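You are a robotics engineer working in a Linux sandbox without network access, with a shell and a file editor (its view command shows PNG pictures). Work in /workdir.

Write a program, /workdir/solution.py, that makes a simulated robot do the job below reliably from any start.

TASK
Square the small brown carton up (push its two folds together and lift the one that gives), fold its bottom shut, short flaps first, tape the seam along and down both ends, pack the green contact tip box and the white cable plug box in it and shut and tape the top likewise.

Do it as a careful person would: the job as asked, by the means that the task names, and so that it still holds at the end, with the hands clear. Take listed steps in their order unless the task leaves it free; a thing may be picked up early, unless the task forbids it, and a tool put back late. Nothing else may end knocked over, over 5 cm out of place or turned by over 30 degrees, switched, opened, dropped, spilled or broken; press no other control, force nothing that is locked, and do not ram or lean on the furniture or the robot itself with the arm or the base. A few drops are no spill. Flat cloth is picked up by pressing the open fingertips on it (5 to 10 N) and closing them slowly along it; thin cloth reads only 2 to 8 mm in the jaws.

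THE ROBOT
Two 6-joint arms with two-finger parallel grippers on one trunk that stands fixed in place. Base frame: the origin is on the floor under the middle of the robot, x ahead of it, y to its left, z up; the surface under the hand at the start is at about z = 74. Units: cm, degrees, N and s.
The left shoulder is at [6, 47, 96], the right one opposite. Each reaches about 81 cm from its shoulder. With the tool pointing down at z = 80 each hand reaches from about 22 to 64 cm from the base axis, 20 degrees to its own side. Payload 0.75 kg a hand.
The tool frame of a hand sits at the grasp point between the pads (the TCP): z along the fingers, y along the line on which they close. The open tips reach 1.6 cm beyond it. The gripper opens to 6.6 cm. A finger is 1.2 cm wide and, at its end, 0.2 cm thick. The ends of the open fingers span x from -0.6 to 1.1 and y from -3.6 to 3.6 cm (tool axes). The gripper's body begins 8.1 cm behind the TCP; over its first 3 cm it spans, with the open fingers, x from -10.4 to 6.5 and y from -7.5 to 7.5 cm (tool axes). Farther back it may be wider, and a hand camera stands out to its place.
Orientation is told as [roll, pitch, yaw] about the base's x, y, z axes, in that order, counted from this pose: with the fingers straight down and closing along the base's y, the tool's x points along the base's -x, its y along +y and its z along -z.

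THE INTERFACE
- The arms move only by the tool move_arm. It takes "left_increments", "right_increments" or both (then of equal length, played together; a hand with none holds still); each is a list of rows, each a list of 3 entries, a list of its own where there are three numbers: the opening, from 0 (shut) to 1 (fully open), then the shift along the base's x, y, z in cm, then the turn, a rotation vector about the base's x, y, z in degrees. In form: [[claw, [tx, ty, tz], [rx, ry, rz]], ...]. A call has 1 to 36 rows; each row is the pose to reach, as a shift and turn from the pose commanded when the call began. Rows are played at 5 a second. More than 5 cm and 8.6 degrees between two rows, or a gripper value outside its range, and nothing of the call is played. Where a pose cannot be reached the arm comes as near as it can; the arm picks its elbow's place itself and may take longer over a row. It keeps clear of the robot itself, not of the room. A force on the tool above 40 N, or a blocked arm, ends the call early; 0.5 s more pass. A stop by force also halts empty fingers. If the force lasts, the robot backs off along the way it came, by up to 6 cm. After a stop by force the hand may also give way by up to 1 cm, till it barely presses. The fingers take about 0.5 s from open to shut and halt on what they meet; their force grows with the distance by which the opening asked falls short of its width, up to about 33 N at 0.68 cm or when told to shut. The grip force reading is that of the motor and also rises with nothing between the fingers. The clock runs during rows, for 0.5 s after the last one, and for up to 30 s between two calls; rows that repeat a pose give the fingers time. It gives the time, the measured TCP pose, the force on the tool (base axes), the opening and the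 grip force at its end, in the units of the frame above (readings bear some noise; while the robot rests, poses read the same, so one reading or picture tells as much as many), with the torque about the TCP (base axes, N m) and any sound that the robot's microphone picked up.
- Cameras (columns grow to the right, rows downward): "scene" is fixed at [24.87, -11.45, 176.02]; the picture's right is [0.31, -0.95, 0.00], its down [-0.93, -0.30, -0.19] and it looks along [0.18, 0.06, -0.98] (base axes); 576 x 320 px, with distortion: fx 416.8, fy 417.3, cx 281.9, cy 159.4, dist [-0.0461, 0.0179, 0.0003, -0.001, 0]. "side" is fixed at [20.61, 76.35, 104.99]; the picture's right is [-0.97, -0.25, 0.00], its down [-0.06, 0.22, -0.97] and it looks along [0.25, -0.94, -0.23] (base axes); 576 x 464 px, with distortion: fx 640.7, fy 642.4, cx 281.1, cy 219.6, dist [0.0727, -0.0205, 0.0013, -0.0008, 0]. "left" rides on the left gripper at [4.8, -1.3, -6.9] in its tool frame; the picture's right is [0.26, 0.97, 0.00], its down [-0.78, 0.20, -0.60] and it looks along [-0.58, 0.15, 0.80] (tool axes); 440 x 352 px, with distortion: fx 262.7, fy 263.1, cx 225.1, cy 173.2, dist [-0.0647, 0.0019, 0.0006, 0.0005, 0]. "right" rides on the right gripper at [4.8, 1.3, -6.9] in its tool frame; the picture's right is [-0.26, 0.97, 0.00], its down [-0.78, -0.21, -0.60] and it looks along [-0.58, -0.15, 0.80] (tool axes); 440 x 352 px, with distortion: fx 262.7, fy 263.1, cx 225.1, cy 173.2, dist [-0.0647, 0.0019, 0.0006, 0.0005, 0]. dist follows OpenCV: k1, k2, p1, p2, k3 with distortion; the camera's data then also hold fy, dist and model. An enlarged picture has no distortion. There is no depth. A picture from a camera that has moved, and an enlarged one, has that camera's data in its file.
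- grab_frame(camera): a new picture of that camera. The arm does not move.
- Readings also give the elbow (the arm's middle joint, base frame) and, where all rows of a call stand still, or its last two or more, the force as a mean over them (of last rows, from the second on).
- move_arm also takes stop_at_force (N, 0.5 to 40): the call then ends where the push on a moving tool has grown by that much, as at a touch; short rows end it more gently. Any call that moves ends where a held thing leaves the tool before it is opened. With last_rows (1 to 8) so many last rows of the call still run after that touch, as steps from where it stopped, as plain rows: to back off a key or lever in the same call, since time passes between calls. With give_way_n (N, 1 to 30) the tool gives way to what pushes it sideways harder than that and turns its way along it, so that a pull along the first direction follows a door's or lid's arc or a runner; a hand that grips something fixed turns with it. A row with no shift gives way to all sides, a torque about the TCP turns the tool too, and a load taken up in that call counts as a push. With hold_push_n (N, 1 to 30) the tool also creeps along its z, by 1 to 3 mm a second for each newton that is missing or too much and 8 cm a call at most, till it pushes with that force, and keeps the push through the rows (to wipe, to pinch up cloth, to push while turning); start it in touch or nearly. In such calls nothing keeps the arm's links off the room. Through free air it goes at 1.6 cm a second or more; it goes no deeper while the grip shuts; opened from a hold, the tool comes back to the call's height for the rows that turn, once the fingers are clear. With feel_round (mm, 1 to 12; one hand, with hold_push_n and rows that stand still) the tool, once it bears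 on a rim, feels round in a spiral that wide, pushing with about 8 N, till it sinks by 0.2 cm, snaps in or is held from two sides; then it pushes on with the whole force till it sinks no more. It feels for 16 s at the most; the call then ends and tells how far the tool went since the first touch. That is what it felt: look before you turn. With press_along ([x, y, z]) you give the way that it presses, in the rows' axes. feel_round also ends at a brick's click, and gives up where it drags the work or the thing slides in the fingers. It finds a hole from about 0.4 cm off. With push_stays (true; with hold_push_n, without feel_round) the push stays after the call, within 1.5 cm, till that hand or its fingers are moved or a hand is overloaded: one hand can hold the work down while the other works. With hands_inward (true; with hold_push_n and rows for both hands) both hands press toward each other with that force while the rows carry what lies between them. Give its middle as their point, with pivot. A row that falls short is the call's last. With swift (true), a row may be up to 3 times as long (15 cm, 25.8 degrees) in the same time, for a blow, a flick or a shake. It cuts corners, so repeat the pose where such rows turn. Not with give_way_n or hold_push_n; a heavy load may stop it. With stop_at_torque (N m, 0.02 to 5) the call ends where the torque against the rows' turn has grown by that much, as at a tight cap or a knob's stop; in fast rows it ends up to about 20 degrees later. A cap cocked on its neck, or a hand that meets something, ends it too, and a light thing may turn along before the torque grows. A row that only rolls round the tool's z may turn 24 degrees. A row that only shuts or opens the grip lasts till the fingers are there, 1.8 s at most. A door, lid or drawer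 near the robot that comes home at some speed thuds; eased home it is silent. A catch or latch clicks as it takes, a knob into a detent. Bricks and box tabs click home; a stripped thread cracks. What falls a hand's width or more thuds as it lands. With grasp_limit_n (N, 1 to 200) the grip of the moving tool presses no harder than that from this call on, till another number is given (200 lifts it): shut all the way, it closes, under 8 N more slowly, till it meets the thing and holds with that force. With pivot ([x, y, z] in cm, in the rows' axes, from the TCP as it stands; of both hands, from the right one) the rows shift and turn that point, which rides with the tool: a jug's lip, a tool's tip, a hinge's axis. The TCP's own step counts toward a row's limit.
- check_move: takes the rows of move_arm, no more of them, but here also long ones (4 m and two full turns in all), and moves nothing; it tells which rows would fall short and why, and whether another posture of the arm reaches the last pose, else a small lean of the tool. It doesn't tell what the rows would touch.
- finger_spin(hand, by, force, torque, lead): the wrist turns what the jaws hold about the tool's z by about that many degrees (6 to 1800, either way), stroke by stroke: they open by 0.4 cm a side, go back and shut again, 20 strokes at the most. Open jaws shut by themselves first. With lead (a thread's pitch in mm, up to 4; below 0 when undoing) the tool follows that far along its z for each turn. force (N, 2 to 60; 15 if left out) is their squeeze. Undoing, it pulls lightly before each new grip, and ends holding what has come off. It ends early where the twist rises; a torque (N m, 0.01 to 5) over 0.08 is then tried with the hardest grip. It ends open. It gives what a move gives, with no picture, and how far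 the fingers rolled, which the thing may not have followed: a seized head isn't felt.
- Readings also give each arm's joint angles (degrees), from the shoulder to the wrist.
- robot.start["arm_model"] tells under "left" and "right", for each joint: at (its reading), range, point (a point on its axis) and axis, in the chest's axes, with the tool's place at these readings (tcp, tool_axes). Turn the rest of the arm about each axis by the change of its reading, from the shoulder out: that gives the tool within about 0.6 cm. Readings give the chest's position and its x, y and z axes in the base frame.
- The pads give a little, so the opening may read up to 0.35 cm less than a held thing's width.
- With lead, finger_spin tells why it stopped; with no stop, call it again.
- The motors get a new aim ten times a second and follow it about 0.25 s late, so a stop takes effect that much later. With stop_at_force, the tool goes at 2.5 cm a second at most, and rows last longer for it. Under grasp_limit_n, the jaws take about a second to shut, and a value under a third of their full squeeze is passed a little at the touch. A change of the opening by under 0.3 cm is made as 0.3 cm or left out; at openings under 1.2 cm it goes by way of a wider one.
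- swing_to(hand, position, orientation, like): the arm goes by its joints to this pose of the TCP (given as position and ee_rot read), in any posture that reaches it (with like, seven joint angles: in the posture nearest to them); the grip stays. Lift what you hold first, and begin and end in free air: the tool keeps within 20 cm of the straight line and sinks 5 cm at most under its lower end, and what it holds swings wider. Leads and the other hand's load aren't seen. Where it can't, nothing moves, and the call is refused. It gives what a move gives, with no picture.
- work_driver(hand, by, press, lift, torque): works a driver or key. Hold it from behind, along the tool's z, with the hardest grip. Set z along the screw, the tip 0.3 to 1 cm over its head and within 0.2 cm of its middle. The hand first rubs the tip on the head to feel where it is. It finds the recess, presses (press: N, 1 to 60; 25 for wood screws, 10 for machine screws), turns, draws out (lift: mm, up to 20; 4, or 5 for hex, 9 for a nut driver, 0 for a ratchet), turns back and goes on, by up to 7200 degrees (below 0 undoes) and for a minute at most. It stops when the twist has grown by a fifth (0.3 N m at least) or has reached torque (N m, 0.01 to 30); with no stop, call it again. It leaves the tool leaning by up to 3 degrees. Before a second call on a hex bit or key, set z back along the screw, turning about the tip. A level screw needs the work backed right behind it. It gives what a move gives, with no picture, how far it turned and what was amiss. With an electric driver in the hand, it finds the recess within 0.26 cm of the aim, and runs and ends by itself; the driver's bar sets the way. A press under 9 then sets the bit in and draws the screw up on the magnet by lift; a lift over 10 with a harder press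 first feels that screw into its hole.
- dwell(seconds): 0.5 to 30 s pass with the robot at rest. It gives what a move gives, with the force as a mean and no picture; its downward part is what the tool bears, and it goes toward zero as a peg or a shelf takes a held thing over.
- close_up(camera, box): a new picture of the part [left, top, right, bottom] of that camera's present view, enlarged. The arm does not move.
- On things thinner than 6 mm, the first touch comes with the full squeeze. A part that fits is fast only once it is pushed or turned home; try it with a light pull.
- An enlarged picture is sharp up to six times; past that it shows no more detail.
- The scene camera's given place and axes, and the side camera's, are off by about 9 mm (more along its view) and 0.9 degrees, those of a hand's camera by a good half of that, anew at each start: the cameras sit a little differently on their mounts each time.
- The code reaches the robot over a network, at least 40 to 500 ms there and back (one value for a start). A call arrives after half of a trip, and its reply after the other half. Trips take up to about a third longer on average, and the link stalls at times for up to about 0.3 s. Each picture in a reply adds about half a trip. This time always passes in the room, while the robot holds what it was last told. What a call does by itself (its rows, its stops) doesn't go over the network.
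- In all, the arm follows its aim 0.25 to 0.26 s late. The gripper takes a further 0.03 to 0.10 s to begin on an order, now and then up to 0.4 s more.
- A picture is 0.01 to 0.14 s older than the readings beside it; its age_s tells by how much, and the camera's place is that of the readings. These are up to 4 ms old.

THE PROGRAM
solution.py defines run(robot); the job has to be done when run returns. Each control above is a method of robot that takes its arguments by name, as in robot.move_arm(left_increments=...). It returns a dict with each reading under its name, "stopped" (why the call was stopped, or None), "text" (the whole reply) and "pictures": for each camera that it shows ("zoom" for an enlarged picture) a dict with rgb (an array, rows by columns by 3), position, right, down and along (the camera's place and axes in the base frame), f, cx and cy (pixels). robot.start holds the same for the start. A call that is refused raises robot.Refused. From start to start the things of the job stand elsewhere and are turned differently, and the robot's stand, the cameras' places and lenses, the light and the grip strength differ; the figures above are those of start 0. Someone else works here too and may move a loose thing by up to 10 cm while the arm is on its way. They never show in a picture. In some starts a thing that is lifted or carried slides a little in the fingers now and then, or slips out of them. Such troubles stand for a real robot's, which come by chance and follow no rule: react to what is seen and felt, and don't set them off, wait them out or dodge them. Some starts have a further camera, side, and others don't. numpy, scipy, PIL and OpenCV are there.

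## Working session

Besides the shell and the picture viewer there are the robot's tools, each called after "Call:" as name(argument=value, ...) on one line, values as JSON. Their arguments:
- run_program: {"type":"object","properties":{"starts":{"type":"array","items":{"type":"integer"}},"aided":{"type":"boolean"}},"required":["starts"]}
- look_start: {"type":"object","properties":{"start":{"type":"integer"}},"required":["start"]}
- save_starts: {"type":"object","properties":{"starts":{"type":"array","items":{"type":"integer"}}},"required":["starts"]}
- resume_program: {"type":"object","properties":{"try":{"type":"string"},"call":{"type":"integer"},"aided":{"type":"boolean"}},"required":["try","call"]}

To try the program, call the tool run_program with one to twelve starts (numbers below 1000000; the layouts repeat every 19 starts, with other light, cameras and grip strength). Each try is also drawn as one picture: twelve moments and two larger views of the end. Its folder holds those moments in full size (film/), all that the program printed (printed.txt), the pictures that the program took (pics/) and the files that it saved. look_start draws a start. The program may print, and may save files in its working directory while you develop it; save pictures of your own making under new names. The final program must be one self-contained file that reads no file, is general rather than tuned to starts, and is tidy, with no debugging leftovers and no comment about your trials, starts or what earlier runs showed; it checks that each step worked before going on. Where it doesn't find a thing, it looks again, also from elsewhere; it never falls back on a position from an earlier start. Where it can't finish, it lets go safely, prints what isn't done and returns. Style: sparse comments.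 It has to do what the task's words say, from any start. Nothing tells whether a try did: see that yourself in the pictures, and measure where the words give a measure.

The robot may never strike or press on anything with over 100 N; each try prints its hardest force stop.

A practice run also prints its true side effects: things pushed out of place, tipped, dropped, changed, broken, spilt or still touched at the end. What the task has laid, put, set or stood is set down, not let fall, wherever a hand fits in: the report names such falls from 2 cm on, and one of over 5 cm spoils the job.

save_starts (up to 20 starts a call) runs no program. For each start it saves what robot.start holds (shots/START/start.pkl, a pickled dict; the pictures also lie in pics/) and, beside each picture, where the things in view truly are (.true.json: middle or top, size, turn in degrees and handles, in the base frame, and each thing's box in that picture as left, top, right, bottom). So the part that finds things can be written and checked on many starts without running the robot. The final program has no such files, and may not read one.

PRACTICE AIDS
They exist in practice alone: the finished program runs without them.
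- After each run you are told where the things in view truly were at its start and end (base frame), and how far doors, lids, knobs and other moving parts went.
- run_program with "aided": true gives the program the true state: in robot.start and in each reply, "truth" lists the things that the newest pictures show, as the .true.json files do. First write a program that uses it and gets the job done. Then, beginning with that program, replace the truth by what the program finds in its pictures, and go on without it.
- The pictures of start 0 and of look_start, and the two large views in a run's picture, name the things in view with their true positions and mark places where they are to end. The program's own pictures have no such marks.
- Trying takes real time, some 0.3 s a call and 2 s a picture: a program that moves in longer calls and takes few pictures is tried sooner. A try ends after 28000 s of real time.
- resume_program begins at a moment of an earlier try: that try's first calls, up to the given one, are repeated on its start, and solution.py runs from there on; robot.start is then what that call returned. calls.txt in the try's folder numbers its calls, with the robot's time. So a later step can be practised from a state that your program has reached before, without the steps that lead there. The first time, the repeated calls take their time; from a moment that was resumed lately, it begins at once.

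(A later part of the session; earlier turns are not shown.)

View /workdir/m1.png

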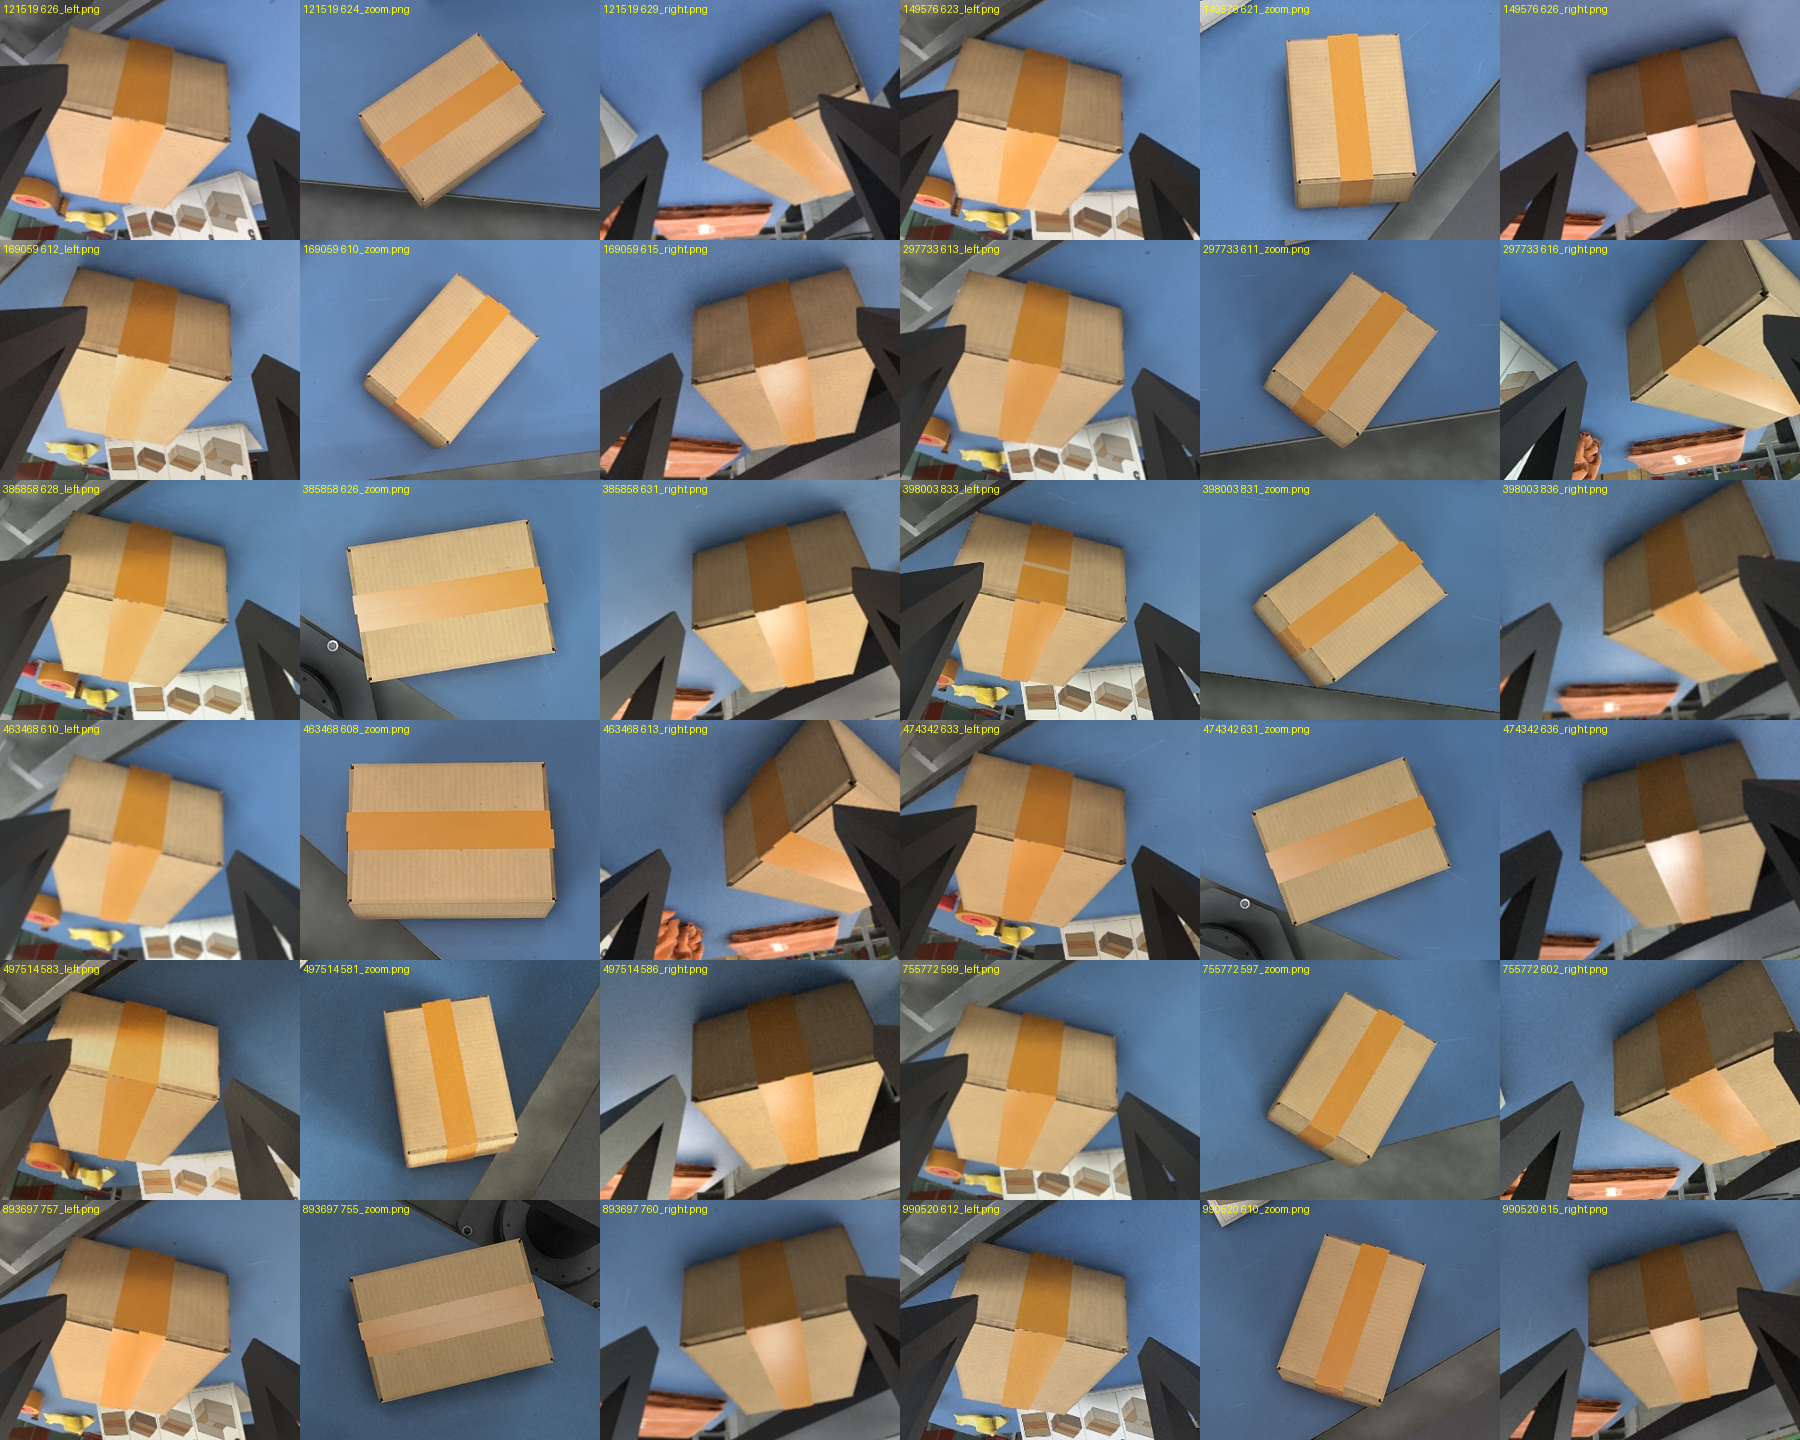

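View /workdir/m2.png

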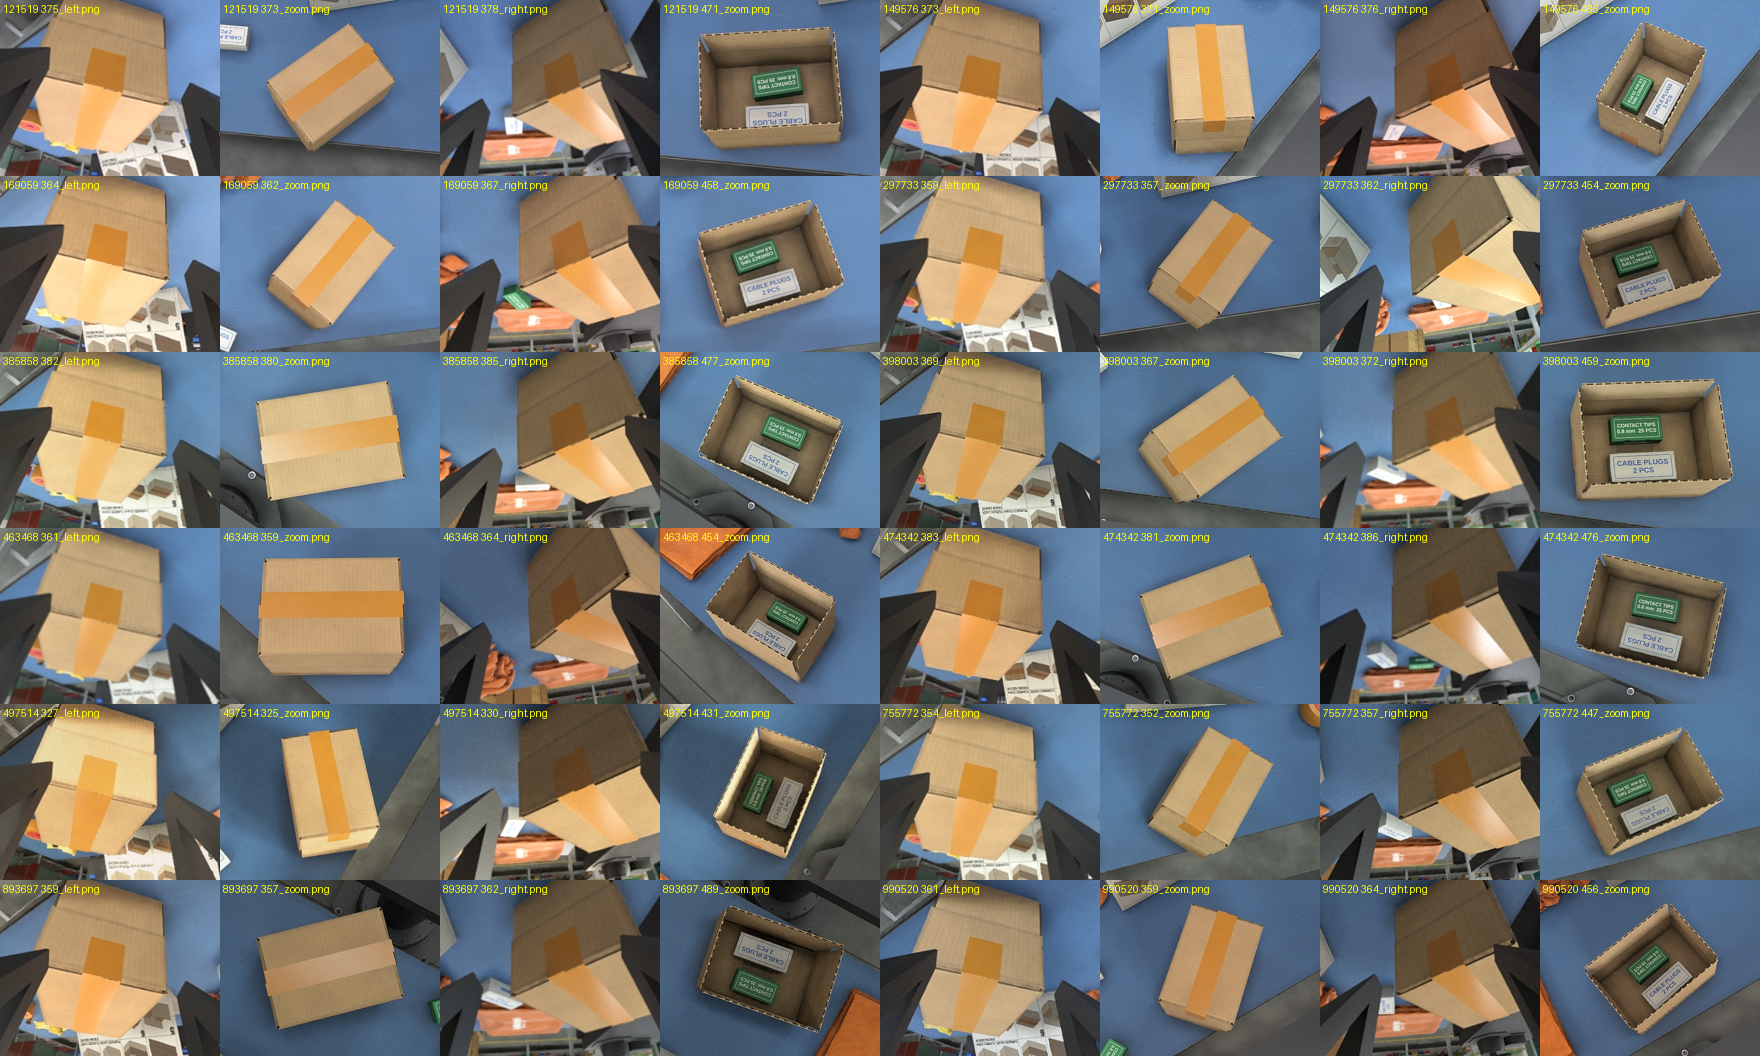

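```bash
cd /workdir && cmp solution.py dev/final_121.py && echo same && python -m py_compile solution.py && echo compiled; ls runs/121_start893697 | head -30; echo; cat runs/121_start893697/printed.txt | tail -40; echo; grep -n -i -E "block|slip|left the|leaves" runs/121_start893697/calls.txt | head -20
```

```text
same
compiled
calls.txt
film
film.png
pics
printed.txt
solution.py

Trying again: the arm was stopped: stopped in row 3 (left hand): the arm was blocked; the commanded pose is now the measured one.
Trying again: a thing slipped out of the fingers.
The carton is packed, shut and taped.
```

```bash
cd /workdir && wc -l runs/121_start893697/calls.txt && head -5 runs/121_start893697/calls.txt | cut -c1-300; ls runs/121_start893697/pics | grep png | tr '\n' ' '; echo; grep -n -i "stop" runs/121_start893697/calls.txt | cut -c1-200 | head -20; grep -n "Trying again\|slipped out" solution.py
```

```text
709 runs/121_start893697/calls.txt
1 6.0 s move_arm
2 6.9 s swing_to
3 7.8 s swing_to
4 7.9 s grab_frame
5 8.6 s close_up
000_left.png 000_right.png 000_scene.png 000_side.png 005_scene.png 006_zoom.png 007_scene.png 008_zoom.png 009_scene.png 010_zoom.png 011_zoom.png 012_zoom.png 013_zoom.png 016_left.png 019_left.png 021_left.png 024_left.png 026_left.png 030_left.png 035_right.png 038_right.png 041_right.png 044_right.png 046_right.png 049_right.png 056_scene.png 057_zoom.png 059_scene.png 062_left.png 075_left.png 078_left.png 091_left.png 093_right.png 095_zoom.png 097_right.png 098_zoom.png 105_zoom.png 108_left.png 109_right.png 110_zoom.png 128_right.png 129_zoom.png 131_left.png 132_right.png 133_zoom.png 160_right.png 161_zoom.png 162_right.png 163_zoom.png 170_right.png 171_zoom.png 181_zoom.png 182_zoom.png 183_zoom.png 186_right.png 187_zoom.png 198_left.png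 199_right.png 200_zoom.png 209_scene.png 210_zoom.png 214_left.png 215_zoom.png 218_zoom.png 221_zoom.png 246_left.png 247_zoom.png 249_left.png 250_zoom.png 258_zoom.png 260_zoom.png 275_left.png 276_zoom.png 284_scene.png 285_zoom.png 288_right.png 292_zoom.png 297_zoom.png 299_zoom.png 319_zoom.png 353_scene.png 354_zoom.png 356_zoom.png 357_zoom.png 359_left.png 362_right.png 364_zoom.png 371_left.png 372_right.png 373_zoom.png 383_left.png 384_right.png 385_zoom.png 403_zoom.png 404_zoom.png 405_zoom.png 406_zoom.png 407_zoom.png 410_left.png 411_zoom.png 413_scene.png 414_zoom.png 416_left.png 417_zoom.png 424_left.png 425_zoom.png 434_zoom.png 435_zoom.png 436_zoom.png 439_left.png 440_zoom.png 442_scene.png 443_zoom.png 445_left.png 456_left.png 462_zoom.png 463_zoom.png 464_zoom.png 465_zoom.png 466_zoom.png 469_left.png 477_left.png 478_zoom.png 486_zoom.png 487_zoom.png 488_zoom.png 489_zoom.png 490_zoom.png 492_left.png 493_right.png 494_zoom.png 502_scene.png 503_zoom.png 507_left.png 508_zoom.png 511_zoom.png 513_zoom.png 533_left.png 534_zoom.png 542_zoom.png 544_zoom.png 560_left.png 561_zoom.png 569_scene.png 570_zoom.png 573_right.png 577_zoom.png 582_scene.png 583_zoom.png 585_scene.png 586_zoom.png 589_right.png 601_scene.png 602_zoom.png 603_zoom.png 605_scene.png 606_zoom.png 609_right.png 615_zoom.png 619_zoom.png 621_zoom.png 645_zoom.png 675_scene.png 676_zoom.png 678_zoom.png 679_zoom.png 681_left.png 684_right.png 686_zoom.png 688_scene.png 689_zoom.png 692_right.png 696_zoom.png 703_zoom.png 707_zoom.png 709_zoom.png 751_scene.png 752_zoom.png 754_zoom.png 755_zoom.png 757_left.png 760_right.png 763_scene.png 764_zoom.png 
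45:        print(f"Trying again: {trouble}.")
352:                    raise Trouble("a thing slipped out of the fingers")
```

View /workdir/runs/121_start893697/film.png

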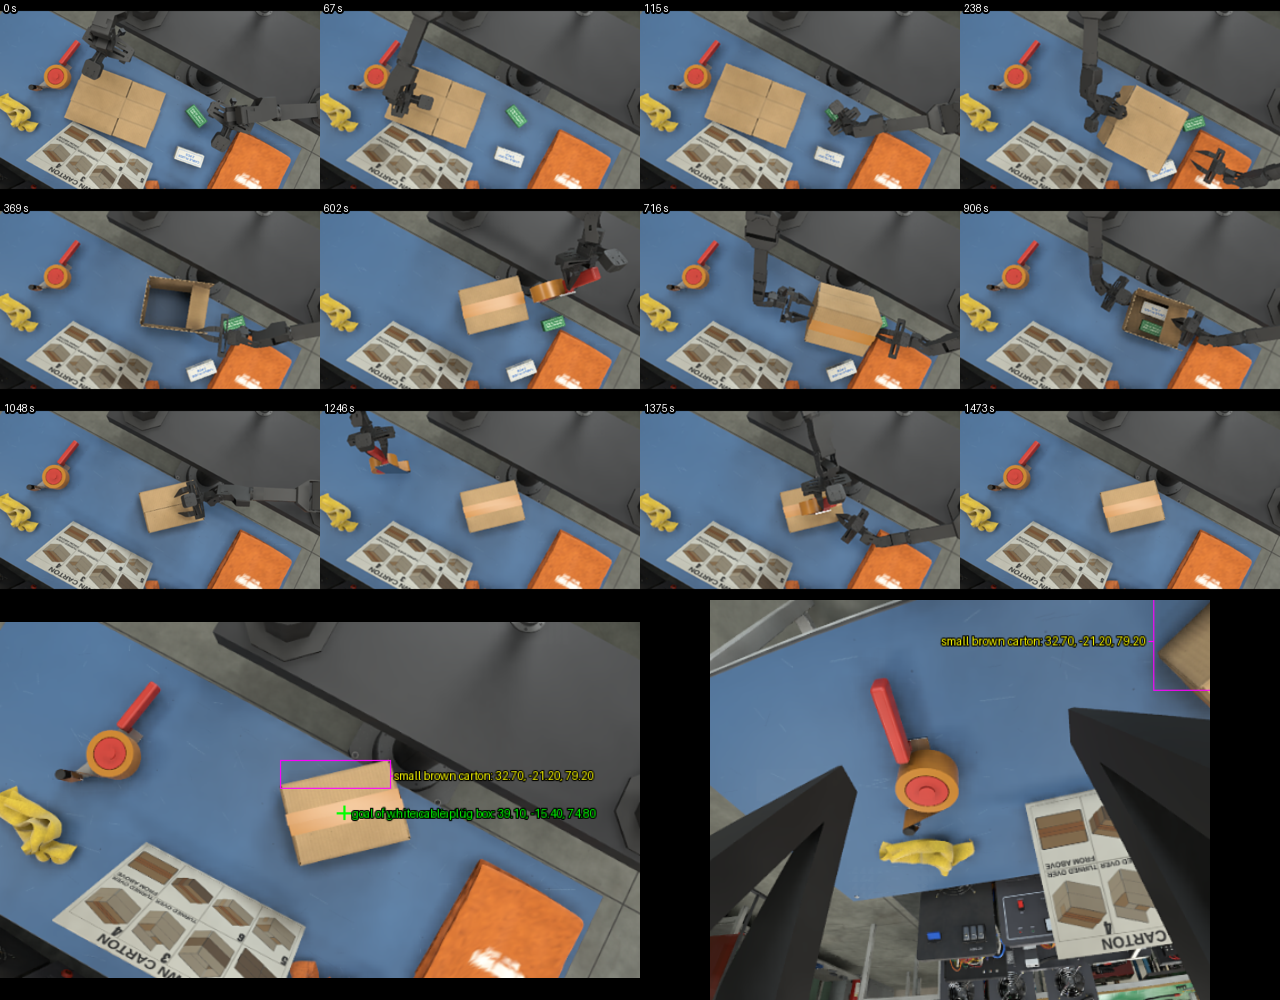

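```bash
cd /workdir && python - <<'E'
from PIL import Image, ImageDraw
d='runs/121_start893697/pics/'
n=['569_scene','573_right','577_zoom','582_scene','583_zoom','585_scene','586_zoom','589_right','601_scene','603_zoom','605_scene','609_right','675_scene','684_right','688_scene','696_zoom']
W,H=400,260
m=Image.new('RGB',(W*4,H*4))
for i,k in enumerate(n):
    im=Image.open(d+k+'.png').convert('RGB'); im.thumbnail((W,H))
    ImageDraw.Draw(im).text((3,3),k,fill=(255,255,0))
    m.paste(im,((i%4)*W,(i//4)*H))
m.save('m3.png')
E
sed -n 525,570p runs/121_start893697/calls.txt | tr '\n' ';'; echo; sed -n 335,356p solution.py
```

```text
525 1065.2 s close_up;526 1067.9 s move_arm;527 1075.8 s move_arm;528 1078.0 s move_arm;529 1078.9 s swing_to;530 1079.0 s grab_frame;531 1079.6 s close_up;532 1081.2 s move_arm;533 1081.3 s grab_frame;534 1081.9 s close_up;535 1090.2 s move_arm;536 1091.8 s move_arm;537 1091.9 s grab_frame;538 1093.0 s move_arm;539 1094.8 s move_arm;540 1096.5 s move_arm;541 1098.7 s move_arm;542 1099.7 s move_arm;543 1100.8 s move_arm;544 1102.8 s move_arm;545 1104.2 s move_arm;546 1105.5 s move_arm;547 1113.3 s move_arm;548 1116.1 s move_arm;549 1116.2 s grab_frame;550 1116.8 s close_up;551 1117.3 s close_up;552 1118.7 s move_arm;553 1118.8 s grab_frame;554 1119.4 s close_up;555 1127.8 s move_arm;556 1130.4 s move_arm;557 1130.5 s grab_frame;558 1131.7 s move_arm;559 1132.8 s move_arm;560 1133.8 s move_arm;561 1135.6 s move_arm;562 1137.2 s move_arm;563 1137.4 s close_up;564 1145.4 s move_arm;565 1150.0 s move_arm;566 1152.9 s move_arm;567 1153.0 s close_up;568 1155.0 s move_arm;569 1155.2 s close_up;570 1156.8 s move_arm;
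        return {hand: row[1:] for hand, row in rows.items()}, numbers

    def play(self, rows):
        """One call. If it is cut short harmlessly, returns its last row and whether that row is done with."""
        before = {hand: (hand.reading, hand.width) for hand in (self.left, self.right)}
        reply = self.call("move_arm", **{hand.name + "_increments": [
            [min(row.opening / OPEN, 1), (row.p - hand.command.p).tolist(), to_rotvec(row.R @ hand.command.R.T).tolist()]
            for row in rows[hand]] for hand in rows})
        short = re.search(r"(\w+) hand out of reach.*?row (\d+).*?short by ([\d.]+)", reply["text"])
        if reply["stopped"]:
            for hand, (reading, _) in before.items():
                if hand.busy and (hand not in rows or f"({hand.name} hand" not in reply["stopped"]):
                    hand.interrupted = hand.goal
                hand.lose_command(hand.reading if hand in rows else reading)
            for hand, (_, width) in before.items():
                if hand.opening == 0 and hand.width < width / 2 - 0.02:
                    hand.free()
                    raise Trouble("a thing slipped out of the fingers")
            if "left the tool" not in reply["stopped"]:
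                raise Trouble("the arm was stopped: " + reply["stopped"])
            return int((re.findall(r"row (\d+)", reply["stopped"]) or [1])[0]) - 1, False
        last = int(short[2]) - 1 if short else -1
```

View /workdir/m3.png

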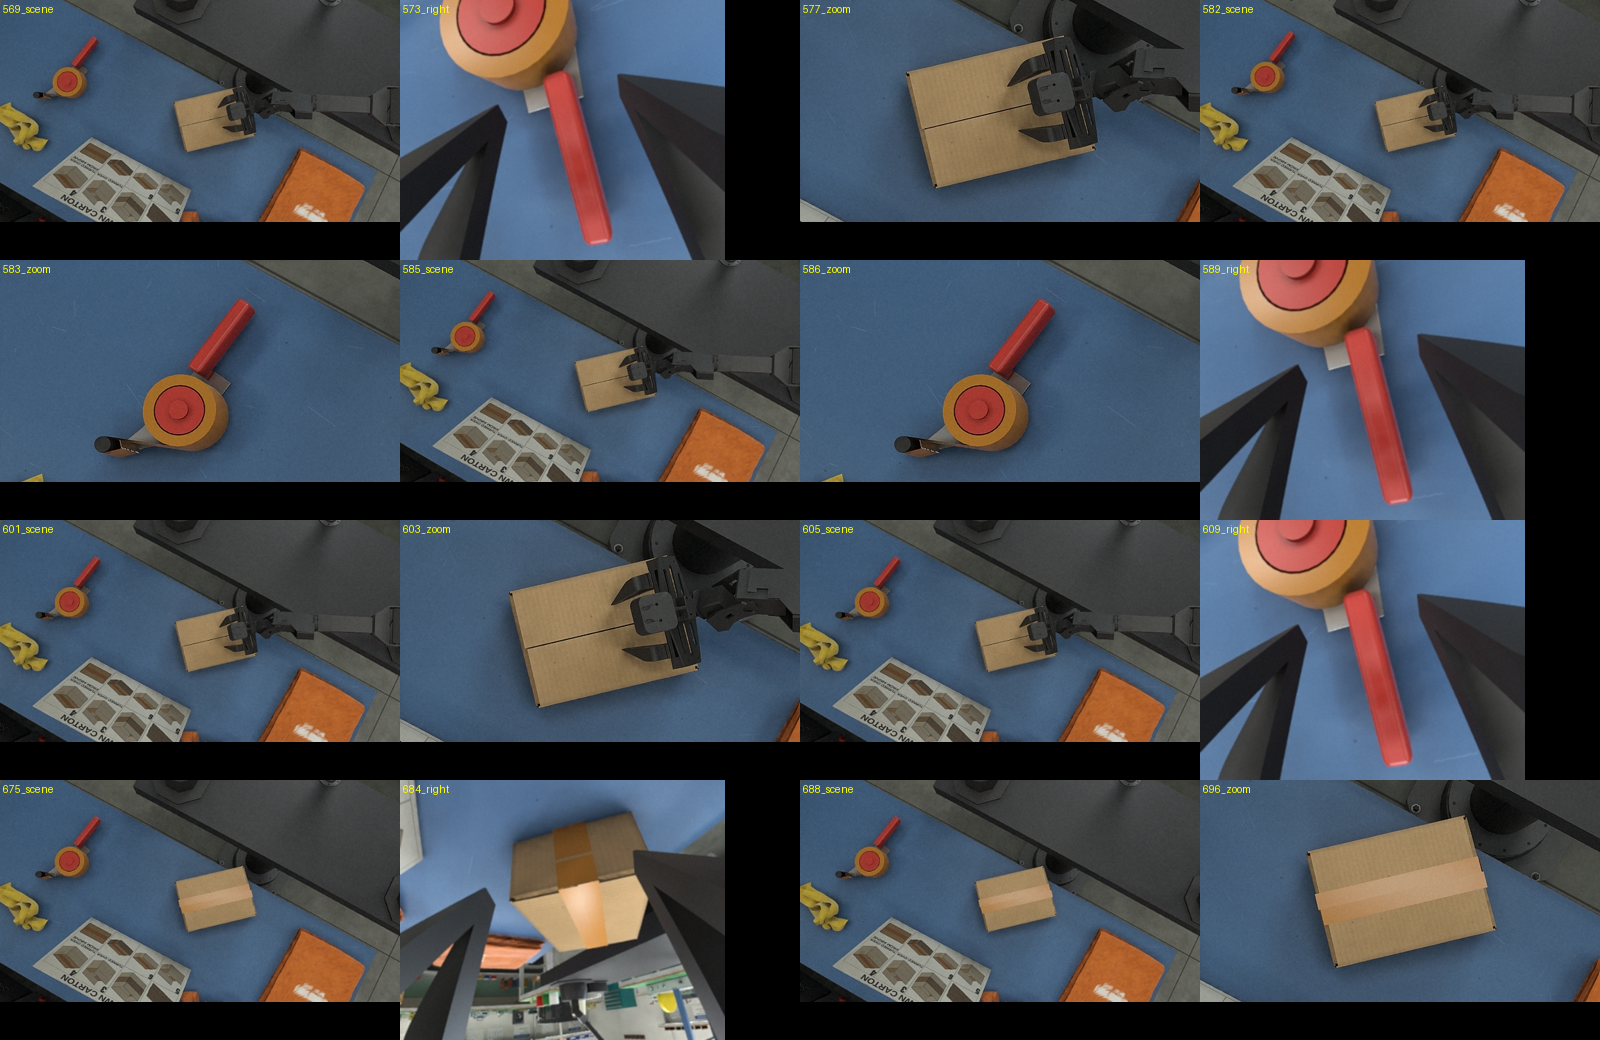

